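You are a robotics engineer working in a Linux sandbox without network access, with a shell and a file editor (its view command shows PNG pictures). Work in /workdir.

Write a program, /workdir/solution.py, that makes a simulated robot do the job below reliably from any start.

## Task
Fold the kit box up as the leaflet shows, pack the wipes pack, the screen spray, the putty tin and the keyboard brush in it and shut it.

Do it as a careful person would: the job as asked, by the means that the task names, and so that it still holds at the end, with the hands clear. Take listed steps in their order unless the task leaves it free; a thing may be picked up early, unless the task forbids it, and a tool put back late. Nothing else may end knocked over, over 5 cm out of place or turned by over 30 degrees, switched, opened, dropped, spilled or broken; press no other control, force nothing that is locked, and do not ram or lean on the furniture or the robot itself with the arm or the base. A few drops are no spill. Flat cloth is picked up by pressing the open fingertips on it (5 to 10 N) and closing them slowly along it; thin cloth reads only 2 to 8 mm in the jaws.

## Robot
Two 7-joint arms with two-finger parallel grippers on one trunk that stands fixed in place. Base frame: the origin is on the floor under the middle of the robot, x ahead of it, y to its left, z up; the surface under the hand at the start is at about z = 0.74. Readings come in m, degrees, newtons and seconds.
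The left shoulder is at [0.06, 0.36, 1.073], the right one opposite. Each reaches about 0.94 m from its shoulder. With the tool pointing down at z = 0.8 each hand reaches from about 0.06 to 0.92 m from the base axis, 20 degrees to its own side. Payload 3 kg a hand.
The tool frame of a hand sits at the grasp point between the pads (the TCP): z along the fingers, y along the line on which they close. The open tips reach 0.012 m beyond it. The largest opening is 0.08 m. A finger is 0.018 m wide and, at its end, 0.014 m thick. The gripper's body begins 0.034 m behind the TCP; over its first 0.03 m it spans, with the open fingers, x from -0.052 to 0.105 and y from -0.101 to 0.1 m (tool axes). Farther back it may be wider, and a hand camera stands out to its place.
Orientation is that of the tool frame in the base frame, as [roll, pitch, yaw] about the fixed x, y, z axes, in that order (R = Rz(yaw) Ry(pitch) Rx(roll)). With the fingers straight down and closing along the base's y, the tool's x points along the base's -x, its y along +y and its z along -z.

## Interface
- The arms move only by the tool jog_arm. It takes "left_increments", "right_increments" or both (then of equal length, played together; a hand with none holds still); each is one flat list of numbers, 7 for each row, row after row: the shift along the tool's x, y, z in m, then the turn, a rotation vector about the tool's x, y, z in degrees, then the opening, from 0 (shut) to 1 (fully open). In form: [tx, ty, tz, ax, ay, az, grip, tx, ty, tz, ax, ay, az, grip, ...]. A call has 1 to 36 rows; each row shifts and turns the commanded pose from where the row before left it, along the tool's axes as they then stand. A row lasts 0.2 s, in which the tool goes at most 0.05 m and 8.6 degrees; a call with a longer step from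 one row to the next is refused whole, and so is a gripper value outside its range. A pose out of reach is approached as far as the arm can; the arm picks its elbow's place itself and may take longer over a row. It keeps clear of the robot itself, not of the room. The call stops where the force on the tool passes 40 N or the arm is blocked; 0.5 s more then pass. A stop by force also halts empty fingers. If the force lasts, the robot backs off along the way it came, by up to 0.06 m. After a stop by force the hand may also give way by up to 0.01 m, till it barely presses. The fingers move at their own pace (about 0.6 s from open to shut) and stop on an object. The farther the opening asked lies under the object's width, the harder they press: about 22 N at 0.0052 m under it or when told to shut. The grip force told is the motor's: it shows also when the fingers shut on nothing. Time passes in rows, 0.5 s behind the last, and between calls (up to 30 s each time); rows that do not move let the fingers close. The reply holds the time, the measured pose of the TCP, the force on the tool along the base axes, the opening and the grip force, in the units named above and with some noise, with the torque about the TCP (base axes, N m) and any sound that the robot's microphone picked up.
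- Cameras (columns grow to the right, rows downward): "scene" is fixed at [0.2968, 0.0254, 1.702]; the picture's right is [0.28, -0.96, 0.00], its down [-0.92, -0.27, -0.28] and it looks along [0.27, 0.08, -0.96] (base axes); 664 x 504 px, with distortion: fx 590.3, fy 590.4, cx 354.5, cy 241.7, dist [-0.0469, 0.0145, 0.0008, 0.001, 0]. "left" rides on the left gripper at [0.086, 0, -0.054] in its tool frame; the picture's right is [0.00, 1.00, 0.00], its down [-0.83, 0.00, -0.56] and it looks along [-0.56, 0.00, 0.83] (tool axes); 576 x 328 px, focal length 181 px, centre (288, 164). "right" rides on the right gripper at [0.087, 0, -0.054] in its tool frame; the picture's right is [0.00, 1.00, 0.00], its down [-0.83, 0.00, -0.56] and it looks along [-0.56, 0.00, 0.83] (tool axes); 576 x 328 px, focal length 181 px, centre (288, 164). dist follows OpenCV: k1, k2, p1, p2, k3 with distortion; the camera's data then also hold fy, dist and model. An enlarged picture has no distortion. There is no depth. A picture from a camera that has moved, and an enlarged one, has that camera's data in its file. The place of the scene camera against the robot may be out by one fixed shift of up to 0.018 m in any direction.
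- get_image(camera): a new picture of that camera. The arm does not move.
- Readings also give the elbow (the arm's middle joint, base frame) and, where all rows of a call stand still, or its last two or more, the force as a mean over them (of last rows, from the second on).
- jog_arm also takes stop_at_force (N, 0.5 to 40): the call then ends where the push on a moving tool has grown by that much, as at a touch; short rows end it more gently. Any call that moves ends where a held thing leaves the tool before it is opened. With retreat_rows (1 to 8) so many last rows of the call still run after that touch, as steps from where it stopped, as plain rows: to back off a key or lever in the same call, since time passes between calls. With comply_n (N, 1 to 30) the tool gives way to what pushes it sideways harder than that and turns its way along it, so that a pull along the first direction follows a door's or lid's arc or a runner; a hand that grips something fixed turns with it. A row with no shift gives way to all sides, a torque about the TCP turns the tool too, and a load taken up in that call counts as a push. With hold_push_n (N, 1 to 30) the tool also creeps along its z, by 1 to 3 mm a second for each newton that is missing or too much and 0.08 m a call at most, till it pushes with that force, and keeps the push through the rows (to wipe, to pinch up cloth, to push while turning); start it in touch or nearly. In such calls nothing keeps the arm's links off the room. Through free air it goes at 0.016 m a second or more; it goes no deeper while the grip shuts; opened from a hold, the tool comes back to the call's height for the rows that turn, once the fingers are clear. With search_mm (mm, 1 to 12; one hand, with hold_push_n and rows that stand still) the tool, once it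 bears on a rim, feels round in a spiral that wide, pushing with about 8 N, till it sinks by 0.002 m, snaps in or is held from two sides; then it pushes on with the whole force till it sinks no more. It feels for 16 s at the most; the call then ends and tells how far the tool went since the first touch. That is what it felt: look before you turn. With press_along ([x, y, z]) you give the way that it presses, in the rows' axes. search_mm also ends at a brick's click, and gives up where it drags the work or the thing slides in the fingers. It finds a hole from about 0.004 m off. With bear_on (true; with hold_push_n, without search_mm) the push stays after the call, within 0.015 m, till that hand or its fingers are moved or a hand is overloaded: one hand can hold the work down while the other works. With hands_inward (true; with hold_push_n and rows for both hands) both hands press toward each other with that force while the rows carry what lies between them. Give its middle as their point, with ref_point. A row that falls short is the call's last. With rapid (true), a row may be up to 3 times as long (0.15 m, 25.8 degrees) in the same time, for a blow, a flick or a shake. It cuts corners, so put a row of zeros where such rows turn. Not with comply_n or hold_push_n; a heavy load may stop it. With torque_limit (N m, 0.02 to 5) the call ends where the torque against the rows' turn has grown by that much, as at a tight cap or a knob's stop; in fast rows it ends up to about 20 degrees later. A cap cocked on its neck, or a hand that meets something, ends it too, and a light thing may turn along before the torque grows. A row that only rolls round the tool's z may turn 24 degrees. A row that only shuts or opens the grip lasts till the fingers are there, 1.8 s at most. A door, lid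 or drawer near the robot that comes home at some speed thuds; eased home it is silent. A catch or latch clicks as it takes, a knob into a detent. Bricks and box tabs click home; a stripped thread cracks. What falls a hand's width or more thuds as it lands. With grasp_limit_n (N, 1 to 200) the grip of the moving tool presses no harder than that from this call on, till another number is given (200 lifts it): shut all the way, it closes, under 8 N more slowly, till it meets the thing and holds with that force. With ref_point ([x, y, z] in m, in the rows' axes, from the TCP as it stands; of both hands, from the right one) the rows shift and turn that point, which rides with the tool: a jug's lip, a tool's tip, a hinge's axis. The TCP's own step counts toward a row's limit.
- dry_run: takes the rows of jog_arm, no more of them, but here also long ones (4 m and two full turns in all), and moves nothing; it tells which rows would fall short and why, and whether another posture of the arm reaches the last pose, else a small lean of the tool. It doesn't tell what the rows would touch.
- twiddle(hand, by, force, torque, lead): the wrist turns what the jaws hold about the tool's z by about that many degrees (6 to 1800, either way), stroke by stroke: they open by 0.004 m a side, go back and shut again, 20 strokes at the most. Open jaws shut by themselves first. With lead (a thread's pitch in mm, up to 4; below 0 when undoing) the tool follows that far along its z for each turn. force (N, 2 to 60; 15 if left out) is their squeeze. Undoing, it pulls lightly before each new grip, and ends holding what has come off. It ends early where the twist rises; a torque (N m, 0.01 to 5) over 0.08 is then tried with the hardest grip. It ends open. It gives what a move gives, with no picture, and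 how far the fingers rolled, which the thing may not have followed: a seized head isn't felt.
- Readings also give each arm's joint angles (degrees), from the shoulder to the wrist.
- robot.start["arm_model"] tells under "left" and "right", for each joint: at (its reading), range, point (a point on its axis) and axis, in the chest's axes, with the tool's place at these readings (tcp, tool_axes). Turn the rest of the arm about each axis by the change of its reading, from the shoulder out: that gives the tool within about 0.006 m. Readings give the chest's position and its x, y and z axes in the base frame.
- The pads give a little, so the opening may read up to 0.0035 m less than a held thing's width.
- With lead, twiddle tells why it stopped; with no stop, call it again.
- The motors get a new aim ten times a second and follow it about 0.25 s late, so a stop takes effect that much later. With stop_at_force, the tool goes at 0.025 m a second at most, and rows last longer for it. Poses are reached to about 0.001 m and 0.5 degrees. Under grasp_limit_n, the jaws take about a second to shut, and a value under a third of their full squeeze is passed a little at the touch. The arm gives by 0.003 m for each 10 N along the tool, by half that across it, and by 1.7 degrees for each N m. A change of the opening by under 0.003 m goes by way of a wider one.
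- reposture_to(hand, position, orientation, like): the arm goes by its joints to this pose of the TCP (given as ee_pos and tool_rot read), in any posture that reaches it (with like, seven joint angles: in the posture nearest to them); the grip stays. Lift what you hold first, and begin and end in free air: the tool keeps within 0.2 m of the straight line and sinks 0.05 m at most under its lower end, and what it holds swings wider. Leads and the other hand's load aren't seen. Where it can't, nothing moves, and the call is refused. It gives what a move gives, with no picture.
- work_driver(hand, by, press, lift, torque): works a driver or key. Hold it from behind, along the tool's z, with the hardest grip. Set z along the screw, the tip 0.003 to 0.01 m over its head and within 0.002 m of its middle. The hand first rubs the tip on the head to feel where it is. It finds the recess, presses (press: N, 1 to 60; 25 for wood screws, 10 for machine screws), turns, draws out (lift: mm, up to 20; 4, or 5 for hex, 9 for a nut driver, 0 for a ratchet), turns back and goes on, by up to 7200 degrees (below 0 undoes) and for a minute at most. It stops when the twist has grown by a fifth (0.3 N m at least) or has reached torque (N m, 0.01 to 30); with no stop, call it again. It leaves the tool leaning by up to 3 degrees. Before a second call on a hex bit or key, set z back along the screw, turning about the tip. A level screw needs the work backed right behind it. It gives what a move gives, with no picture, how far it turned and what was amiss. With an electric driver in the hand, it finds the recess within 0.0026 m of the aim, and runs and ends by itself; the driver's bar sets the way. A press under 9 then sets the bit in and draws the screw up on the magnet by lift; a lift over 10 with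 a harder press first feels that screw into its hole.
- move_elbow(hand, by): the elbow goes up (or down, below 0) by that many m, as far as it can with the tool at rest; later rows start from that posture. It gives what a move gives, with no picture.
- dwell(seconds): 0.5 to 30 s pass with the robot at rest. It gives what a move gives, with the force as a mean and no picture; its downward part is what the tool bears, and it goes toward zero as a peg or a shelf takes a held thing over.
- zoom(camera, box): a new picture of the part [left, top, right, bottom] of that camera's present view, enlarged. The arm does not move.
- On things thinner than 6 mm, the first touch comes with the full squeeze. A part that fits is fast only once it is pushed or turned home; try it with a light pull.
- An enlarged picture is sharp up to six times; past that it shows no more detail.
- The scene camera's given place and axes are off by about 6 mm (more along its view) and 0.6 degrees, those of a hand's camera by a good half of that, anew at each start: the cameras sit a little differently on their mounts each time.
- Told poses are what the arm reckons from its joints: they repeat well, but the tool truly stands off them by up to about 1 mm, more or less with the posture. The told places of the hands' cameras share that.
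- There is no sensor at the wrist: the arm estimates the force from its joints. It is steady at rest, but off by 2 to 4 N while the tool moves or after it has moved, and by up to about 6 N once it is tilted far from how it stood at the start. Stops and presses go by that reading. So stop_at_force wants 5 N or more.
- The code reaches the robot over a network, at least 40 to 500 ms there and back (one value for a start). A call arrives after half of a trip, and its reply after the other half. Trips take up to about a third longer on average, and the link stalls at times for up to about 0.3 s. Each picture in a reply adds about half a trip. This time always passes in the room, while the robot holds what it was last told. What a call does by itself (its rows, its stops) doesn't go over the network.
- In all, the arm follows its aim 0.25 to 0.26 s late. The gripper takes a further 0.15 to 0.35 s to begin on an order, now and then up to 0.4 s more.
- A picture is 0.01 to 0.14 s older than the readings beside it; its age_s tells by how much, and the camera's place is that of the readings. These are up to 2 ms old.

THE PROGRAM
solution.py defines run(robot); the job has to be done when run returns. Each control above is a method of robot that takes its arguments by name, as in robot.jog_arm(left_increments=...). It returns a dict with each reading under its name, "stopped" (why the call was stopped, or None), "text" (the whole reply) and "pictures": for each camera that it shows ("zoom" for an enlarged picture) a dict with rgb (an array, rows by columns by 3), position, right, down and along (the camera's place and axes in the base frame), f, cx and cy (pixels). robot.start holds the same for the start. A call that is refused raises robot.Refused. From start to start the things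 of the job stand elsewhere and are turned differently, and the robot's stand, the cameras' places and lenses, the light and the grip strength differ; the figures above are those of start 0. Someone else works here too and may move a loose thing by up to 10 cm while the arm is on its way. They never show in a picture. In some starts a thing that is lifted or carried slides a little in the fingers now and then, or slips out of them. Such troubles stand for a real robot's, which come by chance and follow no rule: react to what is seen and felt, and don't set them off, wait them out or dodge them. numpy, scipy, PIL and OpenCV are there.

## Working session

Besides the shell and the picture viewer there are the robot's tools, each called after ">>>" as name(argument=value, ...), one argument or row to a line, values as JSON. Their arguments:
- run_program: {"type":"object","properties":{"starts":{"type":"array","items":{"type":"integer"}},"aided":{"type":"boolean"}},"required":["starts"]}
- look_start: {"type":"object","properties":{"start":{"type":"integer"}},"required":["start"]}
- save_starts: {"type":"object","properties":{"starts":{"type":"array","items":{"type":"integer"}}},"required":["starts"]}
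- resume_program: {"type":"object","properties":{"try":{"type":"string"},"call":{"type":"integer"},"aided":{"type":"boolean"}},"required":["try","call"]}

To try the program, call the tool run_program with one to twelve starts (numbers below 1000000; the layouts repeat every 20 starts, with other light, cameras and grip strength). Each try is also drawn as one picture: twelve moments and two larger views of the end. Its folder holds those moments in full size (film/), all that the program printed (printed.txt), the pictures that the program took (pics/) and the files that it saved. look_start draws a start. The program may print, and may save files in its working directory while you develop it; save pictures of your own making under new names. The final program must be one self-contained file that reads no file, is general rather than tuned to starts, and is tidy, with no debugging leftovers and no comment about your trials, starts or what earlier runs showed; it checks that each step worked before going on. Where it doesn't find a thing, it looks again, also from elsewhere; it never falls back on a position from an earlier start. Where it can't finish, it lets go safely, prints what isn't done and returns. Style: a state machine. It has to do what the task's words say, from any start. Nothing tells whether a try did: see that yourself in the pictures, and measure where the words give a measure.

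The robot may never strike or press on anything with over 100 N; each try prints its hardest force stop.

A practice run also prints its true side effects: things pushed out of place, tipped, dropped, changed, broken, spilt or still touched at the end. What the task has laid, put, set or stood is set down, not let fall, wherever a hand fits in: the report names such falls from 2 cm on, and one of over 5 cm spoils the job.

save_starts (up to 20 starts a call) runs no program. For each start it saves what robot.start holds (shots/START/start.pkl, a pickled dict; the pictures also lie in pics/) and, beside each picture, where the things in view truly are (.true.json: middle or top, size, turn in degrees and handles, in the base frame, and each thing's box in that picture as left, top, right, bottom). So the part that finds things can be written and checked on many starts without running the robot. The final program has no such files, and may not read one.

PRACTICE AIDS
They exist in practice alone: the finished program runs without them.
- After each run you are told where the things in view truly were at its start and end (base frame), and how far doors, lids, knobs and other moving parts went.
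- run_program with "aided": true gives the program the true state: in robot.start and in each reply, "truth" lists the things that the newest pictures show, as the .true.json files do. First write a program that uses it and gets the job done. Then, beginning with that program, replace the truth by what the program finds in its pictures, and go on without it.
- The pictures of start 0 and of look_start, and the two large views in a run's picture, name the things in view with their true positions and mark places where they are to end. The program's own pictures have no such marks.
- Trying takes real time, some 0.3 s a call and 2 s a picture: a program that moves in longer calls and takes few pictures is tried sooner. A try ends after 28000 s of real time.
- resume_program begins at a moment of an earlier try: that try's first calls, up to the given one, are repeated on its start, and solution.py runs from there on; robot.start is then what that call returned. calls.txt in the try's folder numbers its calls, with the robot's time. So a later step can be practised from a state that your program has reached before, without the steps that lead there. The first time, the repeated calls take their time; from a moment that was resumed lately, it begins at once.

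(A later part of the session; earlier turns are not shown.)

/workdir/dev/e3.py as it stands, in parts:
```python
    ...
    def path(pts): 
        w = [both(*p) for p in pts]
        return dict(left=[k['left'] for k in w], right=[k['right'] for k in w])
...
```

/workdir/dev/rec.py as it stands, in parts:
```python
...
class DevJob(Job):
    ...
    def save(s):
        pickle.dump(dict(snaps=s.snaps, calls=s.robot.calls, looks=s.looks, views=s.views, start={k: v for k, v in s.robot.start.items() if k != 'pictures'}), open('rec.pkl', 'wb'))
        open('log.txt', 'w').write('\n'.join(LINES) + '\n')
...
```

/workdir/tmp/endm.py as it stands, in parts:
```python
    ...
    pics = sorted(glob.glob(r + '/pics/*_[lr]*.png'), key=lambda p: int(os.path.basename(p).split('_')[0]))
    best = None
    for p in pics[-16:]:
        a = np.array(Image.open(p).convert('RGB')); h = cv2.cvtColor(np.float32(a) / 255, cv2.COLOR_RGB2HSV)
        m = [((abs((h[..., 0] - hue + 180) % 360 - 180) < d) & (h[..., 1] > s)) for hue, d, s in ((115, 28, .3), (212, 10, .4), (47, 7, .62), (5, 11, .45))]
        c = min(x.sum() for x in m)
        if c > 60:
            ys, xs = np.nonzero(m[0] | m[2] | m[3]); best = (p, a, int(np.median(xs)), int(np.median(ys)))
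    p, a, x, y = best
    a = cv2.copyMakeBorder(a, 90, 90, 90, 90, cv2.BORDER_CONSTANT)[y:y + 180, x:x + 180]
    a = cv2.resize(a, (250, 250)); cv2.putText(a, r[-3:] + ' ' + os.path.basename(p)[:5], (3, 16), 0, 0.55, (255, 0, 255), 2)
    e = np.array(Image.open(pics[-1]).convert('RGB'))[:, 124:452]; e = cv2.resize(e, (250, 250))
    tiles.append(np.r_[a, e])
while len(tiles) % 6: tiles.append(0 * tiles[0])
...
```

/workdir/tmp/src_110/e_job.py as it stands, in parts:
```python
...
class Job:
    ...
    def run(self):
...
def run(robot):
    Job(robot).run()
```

View /workdir/tmp/a.png

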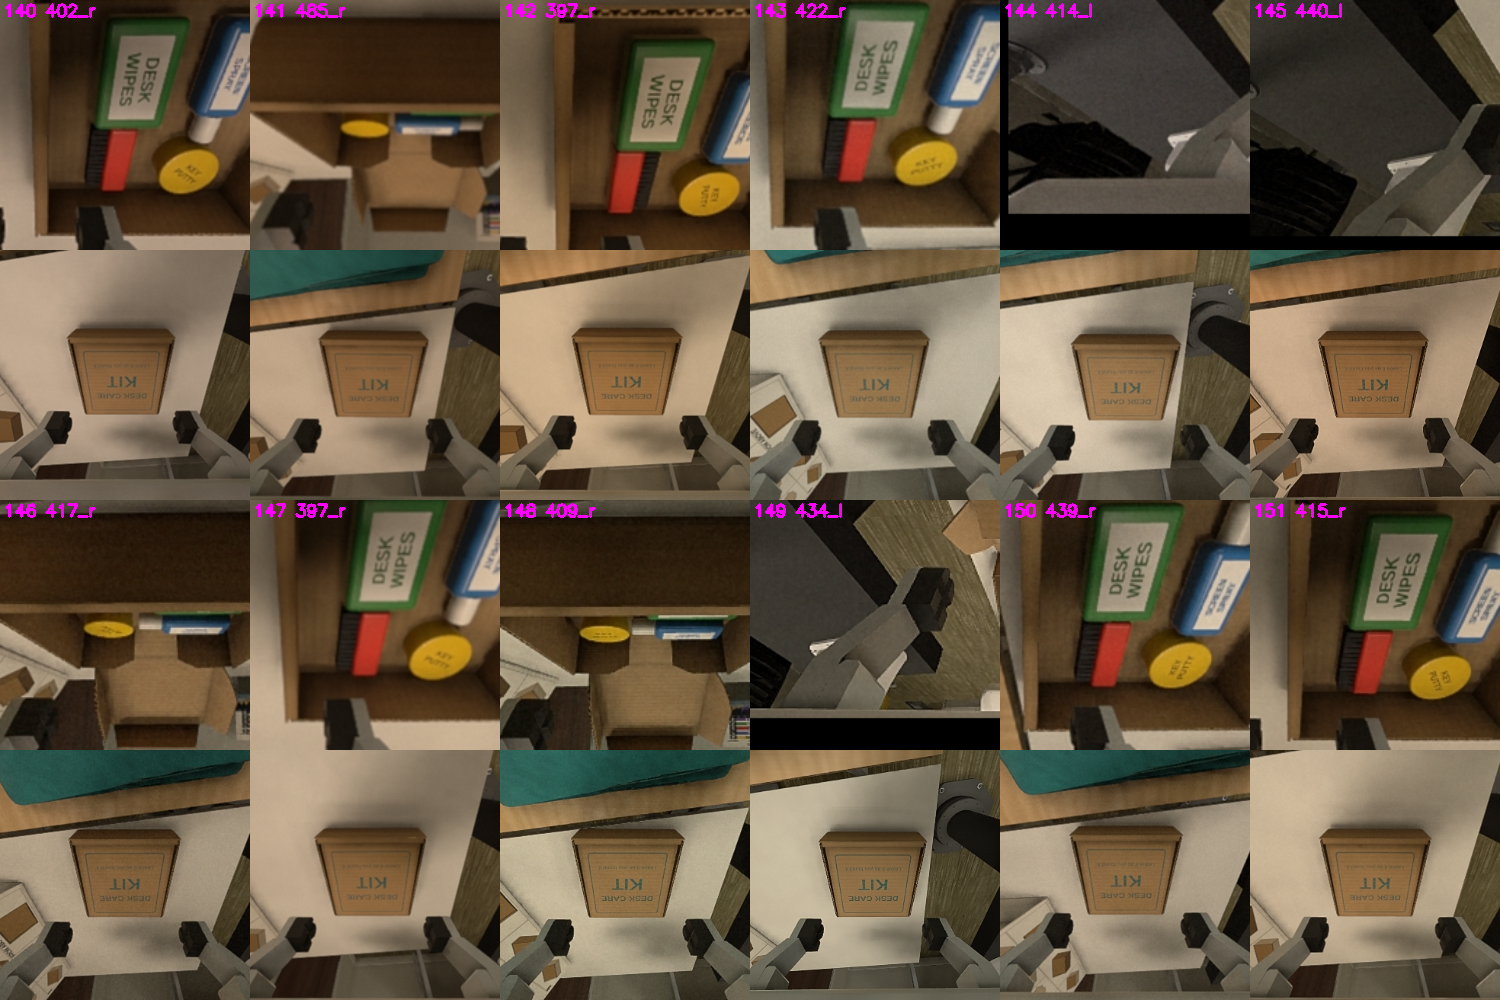

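```bash
cd /workdir && python - <<'EOF'
s=open('tmp/endm.py').read()
s=s.replace("""        c = min(x.sum() for x in m)
        if c > 60:
            ys, xs = np.nonzero(m[0] | m[2] | m[3]); best""","""        m = [x & (h[..., 2] > .15) for x in m]; c = min(x.sum() for x in m)
        if c > top:
            top = c; ys, xs = np.nonzero(m[0]); best""").replace("best = None","best, top = None, 0").replace("90, 90, 90, 90","120, 120, 120, 120").replace("y + 180","y + 240").replace("x + 180","x + 240").replace("tiles.append(np.r_[a, e])","tiles.append(np.r_[a, e] if len(sys.argv) > 2 else a)")
open('tmp/endm.py','w').write(s)
EOF
python tmp/endm.py 112; cat runs/112_start145/calls.txt | sed -n 55,110p | awk '{printf "%s:%s:%s ", $1,$2,substr($4,1,3)}'; ls runs/112_start145/pics | grep png | tr '\n' ' ' | cut -c1-900; echo;  ls runs/112_start141/pics | grep png | tr '\n' ' ' | cut -c900-2400
```

```text
55:93.6:jog 56:94.8:jog 57:99.4:jog 58:102.9:jog 59:105.2:jog 60:106.6:jog 61:106.8:get 62:107.2:get 63:109.1:jog 64:109.3:get 65:109.7:get 66:111.9:jog 67:117.4:jog 68:117.7:get 69:118.0:get 70:122.1:jog 71:125.3:jog 72:128.7:jog 73:128.9:get 74:129.3:get 75:131.1:get 76:131.6:get 77:132.0:get 78:136.2:jog 79:136.5:get 80:136.8:get 81:138.8:jog 82:140.7:jog 83:142.1:jog 84:143.2:jog 85:145.0:jog 86:146.6:jog 87:148.6:jog 88:151.7:jog 89:151.9:get 90:152.3:get 91:156.9:jog 92:157.1:get 93:157.5:get 94:159.5:jog 95:164.5:jog 96:164.7:get 97:165.1:get 98:169.1:jog 99:179.9:dwe 100:181.5:jog 101:183.8:jog 102:184.9:jog 103:185.1:get 104:185.5:get 105:189.0:jog 106:192.1:jog 107:192.3:get 108:192.7:get 109:195.2:jog 110:196.8:jog 000_left.png 000_right.png 000_scene.png 004_scene.png 007_left.png 008_right.png 010_left.png 011_right.png 014_left.png 015_right.png 017_left.png 018_right.png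 022_left.png 023_right.png 032_left.png 033_right.png 036_left.png 037_right.png 055_left.png 056_right.png 058_left.png 059_right.png 076_left.png 077_right.png 079_left.png 080_right.png 084_left.png 085_right.png 091_left.png 092_right.png 093_scene.png 094_left.png 095_right.png 097_left.png 098_right.png 109_left.png 110_right.png 113_left.png 114_right.png 117_left.png 118_right.png 126_left.png 127_right.png 131_left.png 132_right.png 147_left.png 148_right.png 166_left.png 167_right.png 192_scene.png 193_left.png 194_right.png 199_left.png 200_right.png 208_left.png 209_right.png 212_left.png 213_right.png 229_left.png 230_right.png 232_left.png 233_right.png 253_left.png 254_right.png 282_left.png 283_right.png 285_lef

ft.png 308_right.png 325_left.png 326_right.png 327_scene.png 328_left.png 329_right.png 340_scene.png 341_left.png 342_right.png 345_left.png 347_left.png 354_left.png 363_left.png 364_right.png 365_scene.png 366_left.png 367_right.png 371_left.png 378_left.png 387_left.png 388_right.png 389_scene.png 390_left.png 391_right.png 395_right.png 405_left.png 406_right.png 409_left.png 410_right.png 411_scene.png 412_left.png 413_right.png 417_right.png 424_right.png 433_left.png 434_right.png 435_scene.png 436_left.png 437_right.png 447_scene.png 448_left.png 449_right.png 452_right.png 459_right.png 467_left.png 468_right.png 472_left.png 473_right.png 480_left.png 481_right.png 484_left.png 485_right.png 511_left.png 512_right.png 
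```

View /workdir/tmp/a.png

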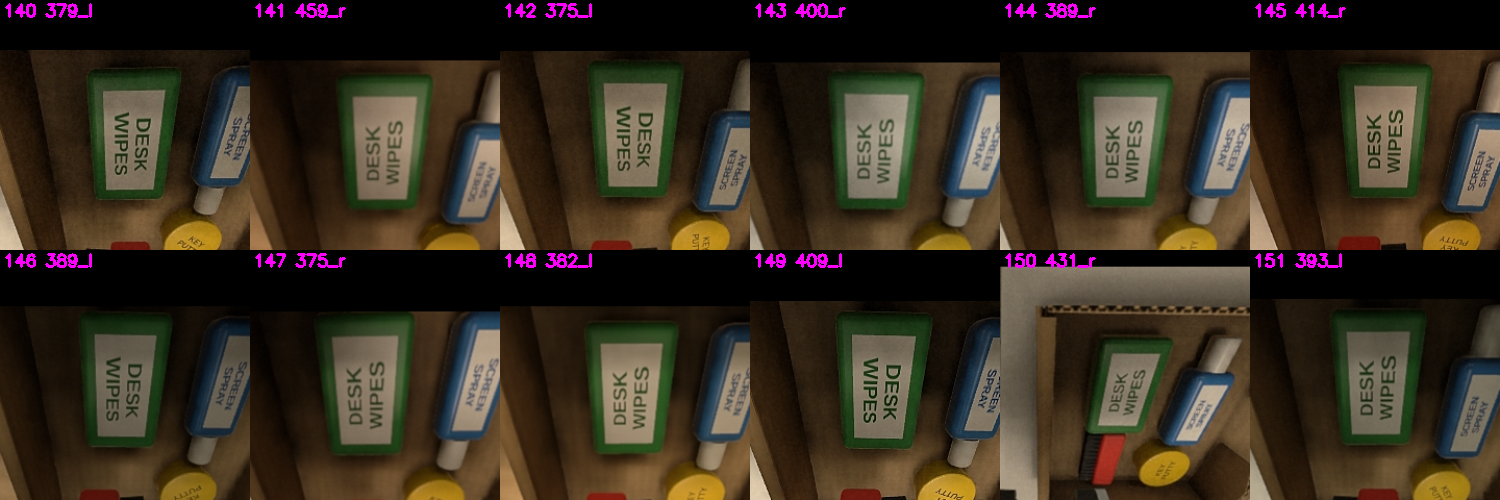

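```bash
cd /workdir && python - <<'EOF'
s=open('tmp/endm.py').read()
s=s.replace("    for p in pics[-16:]:","""    ns = [int(os.path.basename(p).split('_')[0]) for p in pics]
    lone = max(i for i, n in enumerate(ns) if n - 1 not in ns and n + 1 not in ns)
    for p in pics[lone + 1:lone + 3]:""").replace("120, 120, 120, 120","70, 70, 70, 70").replace("y + 240","y + 140").replace("x + 240","x + 140").replace("np.nonzero(m[0]); best = (p, a, int(np.median(xs)), int(np.median(ys)))","np.nonzero(m[0]); y2, x2 = np.nonzero(m[2]); best = (p, a, int(np.median(xs) + np.median(x2)) // 2, int(np.median(ys) + np.median(y2)) // 2)")
open('tmp/endm.py','w').write(s)
EOF
python tmp/endm.py 112; python - <<'EOF'
from PIL import Image
import numpy as np, cv2, glob
def m(run,names):
    t=[]
    for n in names:
        a=np.array(Image.open(f'/workdir/runs/{run}/pics/{n}.png').convert('RGB')); a=cv2.resize(a,(480,280)); cv2.putText(a,run[-3:]+' '+n,(3,16),0,.55,(255,0,255),2); t.append(a)
    return np.concatenate(t,1)
import os
print([os.path.basename(p)[:-4] for p in sorted(glob.glob('/workdir/runs/112_start141/pics/*scene.png'))])
Image.fromarray(np.r_[m('112_start145',['079_left','084_left','085_right']),m('112_start145',['091_left','092_right','093_scene']),m('112_start141',['000_scene','327_scene','389_scene'])]).save('/workdir/tmp/b.png')
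EOF
```

```text
['000_scene', '004_scene', '155_scene', '274_scene', '327_scene', '340_scene', '365_scene', '389_scene', '411_scene', '435_scene', '447_scene']
```

View /workdir/tmp/a.png

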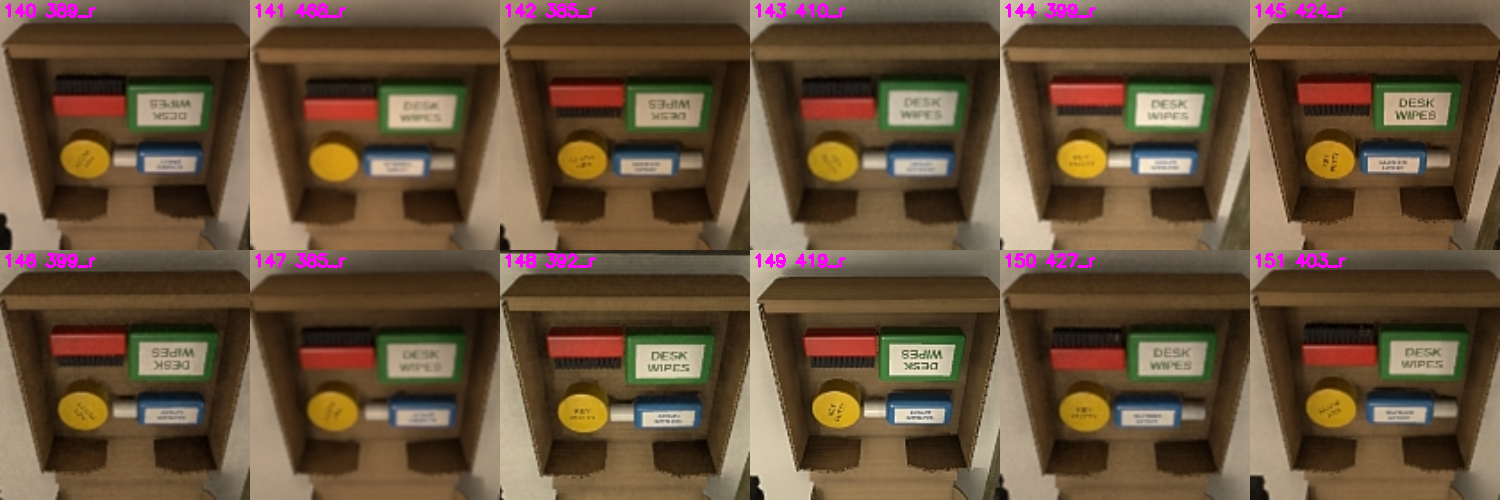

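View /workdir/tmp/b.png

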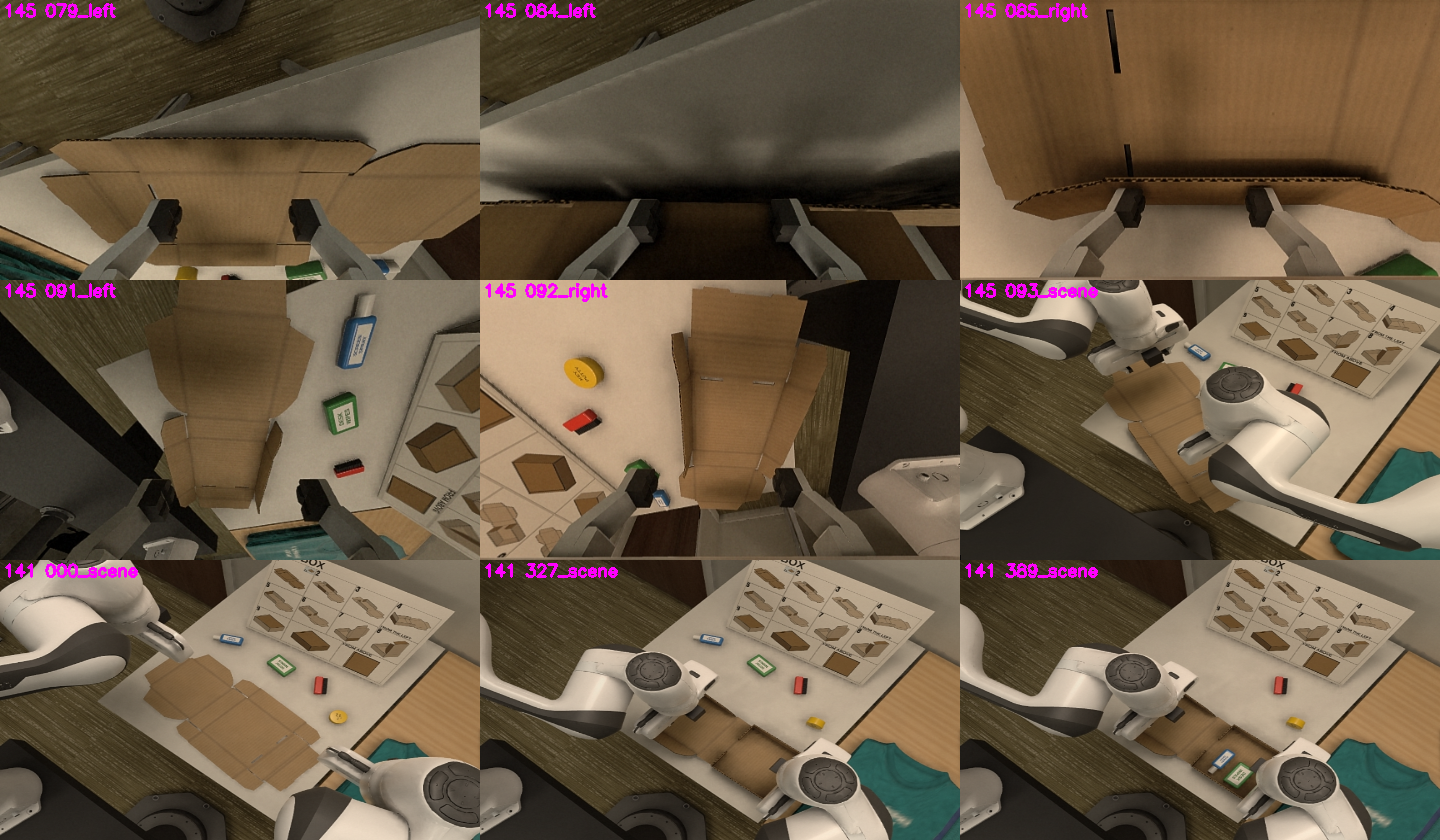

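```bash
cd /workdir && python - <<'EOF'
from PIL import Image
import numpy as np, cv2, glob, os
run='112_start141'
t=[]
for p in sorted(glob.glob(f'runs/{run}/pics/*.png')):
    n=int(os.path.basename(p)[:3])
    if n>330: break
    a=np.array(Image.open(p).convert('RGB')); h=cv2.cvtColor(np.float32(a)/255,cv2.COLOR_RGB2HSV)
    m=(abs(h[...,0]-47)<6)&(h[...,1]>.68)&(h[...,2]>.3)
    m=cv2.morphologyEx(np.uint8(m),cv2.MORPH_OPEN,np.ones((3,3)))
    if m.sum()<40: continue
    ys,xs=np.nonzero(m); x,y=int(np.median(xs)),int(np.median(ys))
    c=cv2.copyMakeBorder(a,60,60,60,60,0)[y:y+120,x:x+120].copy(); c=cv2.resize(c,(150,150)); cv2.putText(c,os.path.basename(p)[:5],(3,14),0,.5,(255,0,255),2); t.append(c)
while len(t)%10: t.append(0*t[0])
Image.fromarray(np.concatenate([np.concatenate(t[i:i+10],1) for i in range(0,len(t),10)])).save('tmp/a.png')
EOF
sed -n 420,690p src/e_job.py
```

```text
        arms.move({lifting: [lifted(a) for a in (40, 34, 28, 22, 17)] + [lifted(13, 5), lifted(8, 9)]}, step=12)
        arms.move({pinning: [self.by(pinning, s, 0, 7), self.by(pinning, s * 3, 0, 19)]}, step=3)
        arms.move({pinning: [self.raised(pinning, 60)],
                   lifting: [self.raised(lifting, 60), self.at((-s * 98, y, 60), ALONG, None, inner_toe(-s))]})
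        self.box = self.box.changed({f'{SIDES[s]} wall': 14.0})
        self.look({wall: range(0, 60, 3) for wall in WALLS if self.box.folds[wall]})

    def abreast(self, poses):
        """Paths to these poses on which the hands first part along x and then pass each other."""
        paths = {}
        for hand, pose in poses.items():
            now, goal = self.box.local(self.arms.aim[hand].p), self.box.local(pose.p)
            paths[hand] = [pose._replace(p=self.box.world((max(goal[0], min(now[0], -100)), now[1], goal[2]))), pose]
        return paths

    def fold_side_walls(self):
        """Squeezes both side walls well past upright, so that they spring back to nearly upright.

        The box slides toward the wall that gives first; the hands follow it and then bring it back.
        """
        arms, hands = self.arms, self.side_hands()
        start = {s: min(self.box.folds[f'{side} wall'], 70) for s, side in SIDES.items()}
        edges = {s: edge_of(SIDE_X, SIDE_LEN, start[s]) for s in SIDES}

        def toe(s, x, z, tilt=0.0):
            return self.at((s * x, 22 * self.stagger(hands[s]), z), lean(s * X, tilt) @ ALONG, 70, inner_toe(s))

        def pushing(s, fold, squeeze):
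            if fold > 80:
                c, sine = cs(fold)
                z = min(32.0, 1.5 + 44 * sine - 1.5 * c)
                tilt = min(fold - 80, 55) * (0.55 if s > 0 else 0.38)
                x = SIDE_X + (1.5 + (z - 1.5) * c) / sine
                return toe(s, x - squeeze * sine, z + squeeze * c, tilt)
            x, z = edge_of(SIDE_X, SIDE_LEN, fold)
            return toe(s, x - squeeze, float(np.clip(z - min(13, edges[s][1] - 3), 3, 32)))

        def both(steps):
            return {hands[s]: [pushing(s, max(fold, start[s]), squeeze) for fold, squeeze in steps] for s in SIDES}

        self.approach(lambda: self.abreast({hands[s]: toe(s, 100, max(55, edges[s][1] + 20)) for s in SIDES}))
        arms.move({hands[s]: [toe(s, edges[s][0] + 7, edges[s][1] + 16), pushing(s, start[s], -7)] for s in SIDES},
                  step=20)
        arms.move(both([(fold, 3) for fold in (0, 22, 30, 40, 50, 60, 70, 80, 92, 105, 118, 130)]), step=5)
        self.expect(far_wall=130, near_wall=130)
        before = self.box
        self.look(dict.fromkeys(WALLS, range(0, 150, 5)))
        x, y, _ = before.world(before.local(self.box.origin) * X)
        self.box = before.changed({'x': x, 'y': y})
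        arms.move(both([(138, 3), (144, 4), (150, 5)]), step=3)
        arms.call('dwell', seconds=10)
        arms.move(both([(138, 0), (120, -2)]), step=10)
        self.box = before
        arms.move(both([(120, -2), (100, -3), (80, -4), (70, -10)]), step=10)
        arms.move({hands[s]: [toe(s, 100, 75)] for s in SIDES})
        self.expect(far_wall=88, near_wall=88, **dict.fromkeys(EARS, -16))
        self.look(dict.fromkeys(WALLS, range(0, 100, 4)))
        if min(self.box.folds[wall] for wall in WALLS) < 72:
            raise Trouble('a side wall did not come up')
        return 'fold_front_ears'

    def sweep_ear(self, hand, s, end, top):
        """Sweeps an ear at the front (end -1) or back (end 1) of side wall s inward, up to top.

        The finger comes in over the things, then pushes low down, so that the wall is not tipped inward.
        """
        name = f"{SIDES[s]} {'back' if end > 0 else 'front'} ear"
        slope = cs(self.box.folds[f'{SIDES[s]} wall'])[0]

        def behind(fold, gap=0.0, z=None, opening=30):
            c, sine = cs(fold)
            off = CARD / 2 + gap + (FINGER_THICKNESS + 5) * max(0.0, -c)
            point = (s * (SIDE_X + 15 * slope - 45 * sine + off * c), end * (EAR_Y + 45 * c + off * sine),
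                     z or float(np.interp(fold, (-25, -5, 60), (28, 12, 22))))
            R = lean(s * X, 5 * c) @ lean(end * Y, 15 + 5 * max(0.0, -c)) @ upright(90 * end)
            return self.at(point, R, opening, TOE + s * end * opening / 2 * Y)

        fold, rest = self.box.folds[name], 0.55 * top - 5
        first, clear = fold - 10 if fold > 15 else float(np.clip(fold - 10, -42, -26)), 8 + 35 * max(slope, 0)
        self.arms.move({hand: [behind(first, clear, 68, 44), behind(first, clear, 55, 44)]})
        self.arms.move({hand: [behind(first, clear, None, 44)]}, step=15)
        self.arms.move({hand: [behind(a) for a in np.linspace(first + 10, top, 9)]}, step=15, rest=3)
        self.arms.move({hand: [behind(a) for a in np.linspace(top, rest - 10, 5)[1:]] + [behind(rest - 15, 6, 72)]},
                       step=22)
        self.box = self.box.changed({name: rest})

    def hold_base(self, goal, scans=None):
        """The lid hand holds the base down while the front hand goes to goal()."""
        front, lid = self.front_hand, self.lid_hand
        if self.holding:
            return self.arms.move({front: [goal()]})

        def apart():
            return {hand: [self.at((self.box.local(self.arms.aim[hand].p)[0] * 0.4, y, 140), ALONG)]
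                    for hand, y in ((front, -130), (lid, 140))}

        self.arms.move({hand: [self.raised(hand, 75)] + path for hand, path in apart().items()})
        self.approach(lambda: {front: [goal()], lid: [self.at((42, 116, 85), ALONG, FULL_OPENING)]}, scans)
        self.hold(lid, vec(42, 116, CARD), ALONG, 17)
        self.holding = True

    def fold_front_ears(self):
        ears = {s: f'{side} front ear' for s, side in SIDES.items()}
        scans = dict.fromkeys(ears.values(), range(-45, 100, 5))
        self.hold_base(lambda: self.at((0, -150, 110), TOWARD_FRONT, 44), scans)
        for s, ear in ears.items():
            if self.box.folds[ear] < 62:
                self.sweep_ear(self.front_hand, s, -1, 148)
        self.arms.move({self.front_hand: [self.at((0, -150, 110), TOWARD_FRONT)]})
        self.look(scans)
        if min(self.box.folds[ear] for ear in ears.values()) < 40:
            raise Trouble('a front ear still sticks out')
        return 'start_front_wall'

    def start_front_wall(self):
        """Picks the front flaps up by their edge, a little at first, until their creases are broken."""
        hand, arms = self.front_hand, self.arms

        def toe(angle, squeeze, z=0.0):
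            c, s = cs(angle)
            radius = ROLL_LEN + 1 - squeeze
            R = lean(-Y, min(1.2 * angle, 16)) @ TOWARD_FRONT
            return self.at((0, FRONT_Y - radius * c, z + radius * s), R, 0, TOE)

        self.hold_base(lambda: toe(0, -8, 60))
        arms.spread(hand)
        for angles in ((4, 8), (4, 8, 14, 20, 30, 40, 50)):
            floor = self.skim(hand, lambda z, gap: toe(0, -2 - gap, z))
            arms.press(hand, 9, 12, self.box.axes @ Y, give=0.45)
            squeeze = (arms.aim[hand].p - toe(0, 0, floor).p) @ self.box.axes @ Y
            arms.move({hand: [toe(a, squeeze + min(a, 16) / 4, floor) for a in angles]}, step=12)
            arms.move({hand: [toe(angles[-1] * 0.45, squeeze + 3, floor), toe(angles[-1] * 0.4, -10, floor)]}, step=12)
        arms.move({hand: [self.at((0, -190, 110), TOWARD_FRONT)]})
        self.expect(front=16)
        self.look({'front': range(0, 45, 3)})
        if self.box.folds['front'] < 7:
            raise Trouble('the front wall still lies flat')
        return 'roll_front_wall'

    def astride(self, y, z, opening, tilt=0.0):
        """The front hand astride the front wall, with the tip of its outer pad at (y, z)."""
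        return self.at((-42, y, z), lean(-Y, tilt) @ ALONG, opening, vec(0, -opening / 2, 12))

    def roll_front_wall(self):
        """One finger raises the front wall and rolls its inner half over the ears; the other backs the wall."""
        hand, arms = self.front_hand, self.arms

        def toe(y, z, tilt=0.0):
            opening = float(np.clip(y + 198, 0, 44))
            return self.at((-42, y, z), lean(-Y, tilt) @ ALONG, opening, vec(0, opening / 2 + FINGER_THICKNESS, 12))

        def at_edge(front, total):
            y, z = outside(FRONT_LEN, front, total, 55)
            return toe(FRONT_Y - y - 1.8, z - 13.3)

        def on_face(front, total, tilt):
            y, z = outside(FRONT_LEN, front, total, 41, -0.3)
            return toe(FRONT_Y - y, z, tilt)

        self.hold_base(lambda: toe(-205, 50))
        arms.spread(hand)
        arms.move({hand: [toe(-198, 18)]}, step=25)
        raising = (14, 21), (20, 35), (24, 50), (26, 65), (26, 80), (26, 95), (26, 108)
        rolling = (45, 118, 0), (60, 130, 0), (72, 146, 5), (80, 160, 12), (86, 168, 16)
        sinking = ((-93, 44, 38, 16), (-86, 45, 30, 16), (-86, 40, 30, 12), (-86, 34, 30, 8), (-86, 25, 30, 4),
                   (-86, 16, 30), (-86, 14, 22))
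        arms.move({hand: [at_edge(*stage) for stage in raising]}, step=10)
        arms.move({hand: [on_face(*stage) for stage in rolling]}, step=8)
        arms.move({hand: [self.astride(*stage) for stage in sinking]}, step=3)
        self.expect(**dict.fromkeys(LOCKED, 90))
        return 'lock_front_wall'

    def lock_front_wall(self):
        """Pinches the rolled wall lower and lower until its two tabs click into their slots."""
        hand, arms = self.front_hand, self.arms
        for z in (14, 10, *[8] * 7):
            with contextlib.suppress(Trouble):
                width = arms.opening(hand)
                arms.move({hand: [self.astride(-86, z, width + 4)]}, step=3, rest=1)
                arms.move({hand: [self.astride(-88, z, max(9, width - 6))._replace(opening=0)]}, step=3, rest=2)
                if arms.opening(hand) < 11:
                    arms.grip(hand, arms.opening(hand) + 0.5)
                    arms.press(hand, 24, 5)
            if arms.clicks >= 2:
                break
        arms.move({hand: [self.astride(-94, 9, 26)]}, rest=1)
        arms.move({hand: [self.astride(-94, 70, 26), self.at((0, RIM_Y, 70), TOWARD_FRONT, FULL_OPENING)]})
        self.seat_rim()
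        if arms.clicks < 2:
            raise Trouble('the tabs did not click')
        return 'make_room'

    def seat_rim(self):
        """Presses the top of the front wall level, which drives its tabs all the way home."""
        self.hold(self.front_hand, vec(0, RIM_Y, RIM_Z), TOWARD_FRONT, 22, FULL_OPENING)
        self.ease_off(self.front_hand)

    def move_box(self, needs):
        """Draws the box by its front wall to the place that suits these needs best."""
        arms, goal = self.arms, self.best_place(needs)
        if goal is None:
            return
        self.pinch_front_wall(lambda: self.watching()[self.lid_hand][0])
        start = self.box

        def carried(hand, share, height):
            box = start.changed({n: (1 - share) * start.value(n) + share * goal.value(n) for n in ('x', 'y', 'yaw')})
            pose = arms.aim[hand]
            return Pose(box.world(start.local(pose.p) + height * Z), rot(Z, box.yaw - start.yaw) @ pose.R)

        steps = (0, 4), (0.5, 4), (1, 4), (1, 0)
        arms.move({hand: [carried(hand, *step) for step in steps] for hand in HANDS}, step=15, turn=3, rest=1)
        self.box = goal
        self.release()
        if self.look() > 20:
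            raise Trouble('the box did not come along')

    def make_room(self):
        """Brings the lid onto the table, clear of the things and within reach of both hands."""
        arms = self.arms
        self.holding = False
        arms.move({hand: [self.raised(hand, 70)] for hand in HANDS}, step=20)
        arms.move(self.watching(180))
        self.find_things(THINGS)
        self.farthest = np.median([spot.p[0] for spot in self.spots.values()]) - 70
        self.move_box(FOR_CREASING)
        return 'fold_back_ears'

    def hold_front_wall(self, goal, force, scans=None):
        """The front hand stands on the front wall, leaning out of the way, while the lid hand goes to goal()."""
        front, lid = self.front_hand, self.lid_hand
        point, R = vec(0, RIM_Y - 2.5, RIM_Z), LEANING_OUT
        self.holding = False
        self.arms.move({lid: [self.raised(lid, 80)]}, step=20)
        self.approach(lambda: {front: [self.at(point + 35 * Z, R, FULL_OPENING, HEEL)], lid: [goal()]}, scans)
        self.hold(front, point, R, force, using=HEEL)

    def fold_back_ears(self):
        hand, ears = self.lid_hand, {s: f'{side} back ear' for s, side in SIDES.items()}
        scans = dict.fromkeys(ears.values(), range(-45, 105, 5))
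        self.hold_front_wall(lambda: self.at((0, 150, 130), TOWARD_LID, 44), 22, scans)
        for s, ear in ears.items():
            if self.box.folds[ear] < 75:
                self.sweep_ear(hand, s, 1, 176)
        self.ease_off(self.front_hand)
        self.arms.move({hand: [self.at((0, 170, 130), TOWARD_LID)],
                        self.front_hand: [self.raised(self.front_hand, 90)]}, step=25)
        self.look(scans)
        if min(self.box.folds[ear] for ear in ears.values()) < 65:
            raise Trouble('a back ear still sticks out')
        return 'start_lid_flaps'

    def pinch_front_wall(self, goal, x=0):
        """The front hand takes the tray by its front wall at x, while the lid hand goes to goal()."""
        hand, arms = self.front_hand, self.arms
        self.approach(lambda: {hand: [self.at((x, RIM_Y, 85), ALONG, 30)], self.lid_hand: [goal()]})
        arms.move({hand: [self.at((x, RIM_Y, 65), ALONG)]})
        if arms.lower(hand, self.at((x, RIM_Y, 26 + x / 10), ALONG), 12) > 5:
            raise Trouble('a finger landed on the front wall')
        self.load = Load(hand, arms.aim[hand]._replace(opening=0), 30)
        arms.grip(hand, 0)
        if not 6 < arms.opening(hand) < 14:
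            raise Trouble('the fingers missed the front wall')
        return arms.aim[hand]

    def carry_tray(self, path, **options):
        """Moves the front hand, which holds the tray by its front wall."""
        self.arms.move({self.front_hand: path}, **options)
        if self.arms.opening(self.front_hand) < 5:
            raise Trouble('the front wall slid out of the fingers')
```

View /workdir/tmp/a.png

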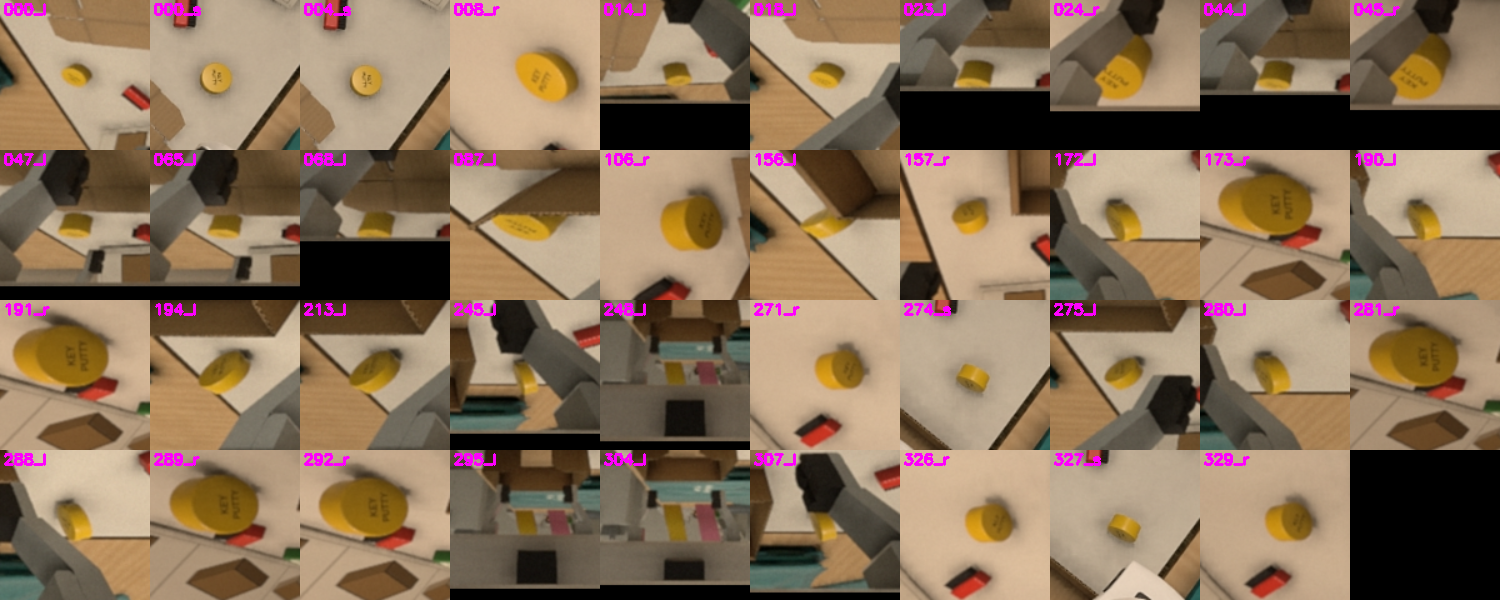

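```bash
cd /workdir && grep -l "stood on edge" runs/*/printed.txt | tr '\n' ' '; echo; ls -d runs/*_start{1,21,41,101,121} 2>/dev/null | tr '\n' ' '; echo; python - <<'EOF'
from PIL import Image
import numpy as np, cv2, glob, os
run='112_start141'
fs=sorted(glob.glob(f'runs/{run}/pics/*.png')); fs=[f for f in fs if 78<=int(os.path.basename(f)[:3])<=107]
print([os.path.basename(f) for f in fs]); print(sorted(os.listdir(f'runs/{run}/film')))
t=[]
for f in fs[-6:]:
    a=np.array(Image.open(f).convert('RGB')); a=cv2.resize(a,(500,285)); cv2.putText(a,os.path.basename(f),(3,16),0,.55,(255,0,255),2); t.append(a)
Image.fromarray(np.concatenate([np.concatenate(t[i:i+3],1) for i in (0,3)])).save('tmp/a.png')
EOF
grep -n "look\|==" runs/110_start121/log.txt | sed -n 1,26p | cut -c1-200
```

```text
runs/090_start18/printed.txt runs/105_start31/printed.txt runs/112_start141/printed.txt 
runs/002_start1 runs/003_start1 runs/004_start1 runs/005_start1 runs/006_start1 runs/007_start1 runs/008_start1 runs/009_start1 runs/010_start1 runs/011_start1 runs/012_start1 runs/013_start1 runs/014_start1 runs/015_start1 runs/016_start1 runs/017_start1 runs/018_start1 runs/019_start1 runs/020_start1 runs/021_start1 runs/022_start1 runs/023_start1 runs/024_start1 runs/025_start1 runs/026_start1 runs/027_start1 runs/028_start1 runs/029_start1 runs/030_start1 runs/031_start1 runs/032_start1 runs/033_start1 runs/034_start1 runs/036_start1 runs/037_start1 runs/038_start1 runs/039_start1 runs/041_start1 runs/042_start1 runs/043_start1 runs/044_start1 runs/045_start1 runs/046_start1 runs/047_start1 runs/048_start1 runs/049_start1 runs/050_start1 runs/051_start1 runs/052_start1 runs/053_start1 runs/054_start1 runs/055_start1 runs/056_start1 runs/061_start1 runs/062_start1 runs/066_start1 runs/067_start1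 runs/068_start1 runs/069_start1 runs/070_start1 runs/071_start1 runs/072_start1 runs/073_start1 runs/074_start1 runs/075_start1 runs/081_start1 runs/082_start1 runs/083_start1 runs/091_start21 runs/095_start21 runs/096_start21 runs/097_start21 runs/098_start21 runs/101_start41 runs/106_start101 runs/110_start121 
['082_left.png', '083_right.png', '087_left.png', '088_right.png', '105_left.png', '106_right.png']
['00_0s.png', '01_34s.png', '02_70s.png', '03_119s.png', '04_173s.png', '05_236s.png', '06_368s.png', '07_505s.png', '08_596s.png', '09_640s.png', '10_698s.png', '11_805s.png']
2:== survey #0-15 t=26 gap 67('bar', 'bar') fmax 3 sw[44, 33]
3:== place_blank #15-15 t=26 gap 999() fmax 0 sw[44, 33]
4:  look #19 sh0.85/258 at 564,42,-6 err[0.5 1.5] -0.3 
5:  look #37 sh0.72/226 at 567,42,-6 err[1.4 0.8] -0.3 fw=12/13
6:  look #40 sh0.66/206 at 566,42,-6 err[1.2 1. ] -0.3 fw=12/13
7:  look #54 sh0.80/239 at 562,43,-7 err[-1.  2.] -1.0 fw=18/18 nw=15/13
8:== start_side_walls #15-54 t=89 gap 45('wrist', 'cam') fmax 23 sw[42, 52]
9:  look #57 sh0.77/231 at 562,44,-7 err[-1.9  3. ] -1.3 fw=19/18 nw=17/13
10:  look #61 sh0.71/163 at 586,36,-9 err[-0.4  0.1] -0.9 fw=121/143 ffe=0/-12 fbe=0/-12 nw=90/91
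11:  look #68 sh0.81/258 at 624,31,-6 err[-0.1  1.5] -0.7 fw=95/93 ffe=-16/-30 fbe=-30/-31 nw=90/81 nfe=-8/-1 nbe=-17/-1
12:== fold_side_walls #54-68 t=121 gap 30('block', 'cam') fmax 23 sw[43, 52]
13:  look #72 sh0.95/241 at 624,31,-6 err[0.2 2.1] -0.5 fw=95/93 ffe=-31/-30 fbe=-32/-31 nw=82 nfe=-2/-1 nbe=-17/-1
14:  look #88 sh0.98/146 at 625,30,-6 err[-0.1  1.3] -0.5 fw=88/86 ffe=75/73 fbe=-32/-31 nw=78 nfe=75/73 nbe=-17
15:== fold_front_ears #68-88 t=155 gap 41('bar', 'block') fmax 18 sw[50, 59]
16:  look #105 sh0.91/145 at 626,34,-5 err[0.1 2.5] -0.4 fr=17/13 ri=0/7 fw=84/82 ffe=75 fbe=-35/-31 nw=79 nfe=75/73 nbe=-17/-1
17:== start_front_wall #88-105 t=181 gap 145('bar', 'block') fmax 18 sw[49, 58]
18:== roll_front_wall #105-110 t=198 gap 32('bar', 'bar') fmax 16 sw[49, 51]
20:== lock_front_wall #110-129 t=230 gap 30('bar', 'bar') fmax 25 sw[49, 60]
22:  look #137 sh0.91/460 at 625,32,-6 err[-1.5  0.9] -0.6 fbe=-32 nbe=-1/-1
23:  look #145 sh0.93/376 at 541,-79,-1 err[-0.8  1.3] -0.8 ri=90/87 fbe=-31 nbe=-1/-1
24:== make_room #129-145 t=253 gap 41('bar', 'block') fmax 3 sw[55, 44]
25:  look #149 sh0.74/263 at 541,-78,-1 err[-1.2  1.7] -0.8 ri=90/87 fbe=-32/-31 nbe=1/-1
26:  look #164 sh0.70/237 at 541,-79,-1 err[-1.2  1.3] -0.6 fbe=102/89 nbe=97/91
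27:== fold_back_ears #145-164 t=286 gap 84('block', 'fB') fmax 20 sw[55, 71]
28:  look #167 sh0.91/236 at 540,-79,-1 err[-1.8  1. ] -0.8 fbe=102 nbe=97
29:  look #186 sh0.88/298 at 541,-77,-2 err[-1.6  1.2] -0.6 ri=90/86 in=90/93 fbe=99 nbe=98 nw=14/13
```

View /workdir/tmp/a.png

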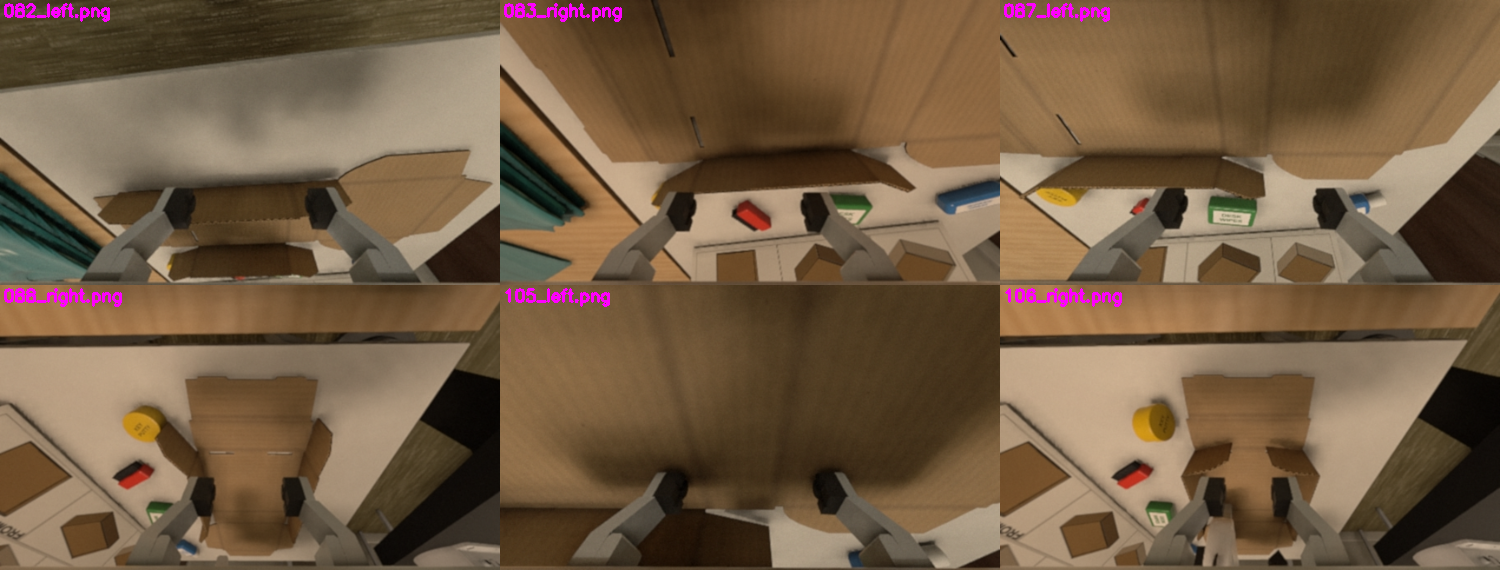

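```bash
cd /workdir && for r in runs/110_start* runs/111_start* runs/10[3-9]_start*; do [ -f $r/log.txt ] && python - $r <<'EOF'
import sys,re
L=open(sys.argv[1]+'/log.txt').read().split('\n')
i=[k for k,l in enumerate(L) if l.startswith('== fold_side_walls')]
if i:
    ls=[l for l in L[:i[0]] if 'look' in l][-3:]
    f=lambda l:(re.search(r'at (\S+)',l).group(1), *re.findall(r' ([fn]w=\S+)',l)[:2])
    a,b,c=map(f,ls); d=[int(x)-int(y) for x,y in zip(c[0].split(','),a[0].split(','))]
    if abs(d[0])>12: print(sys.argv[1][5:],a[0],b,c[1:],d)
    else: print(d[0],end=' ')
EOF
done
```

```text
5 8 3 6 1 6 -1 10 1 4 6 110_start121 562,44,-7 ('586,36,-9', 'fw=121/143', 'nw=90/91') ('fw=95/93', 'nw=90/81') [62, -13, 1]
7 2 2 2 1 2 1 2 1 2 2 1 1 1 105_start31 530,-28,18 ('555,-19,19', 'fw=131/144', 'nw=85/89') ('fw=97/94', 'nw=98/80') [58, 22, -1]
3 7 4 2 2 3 4 3 4 
```

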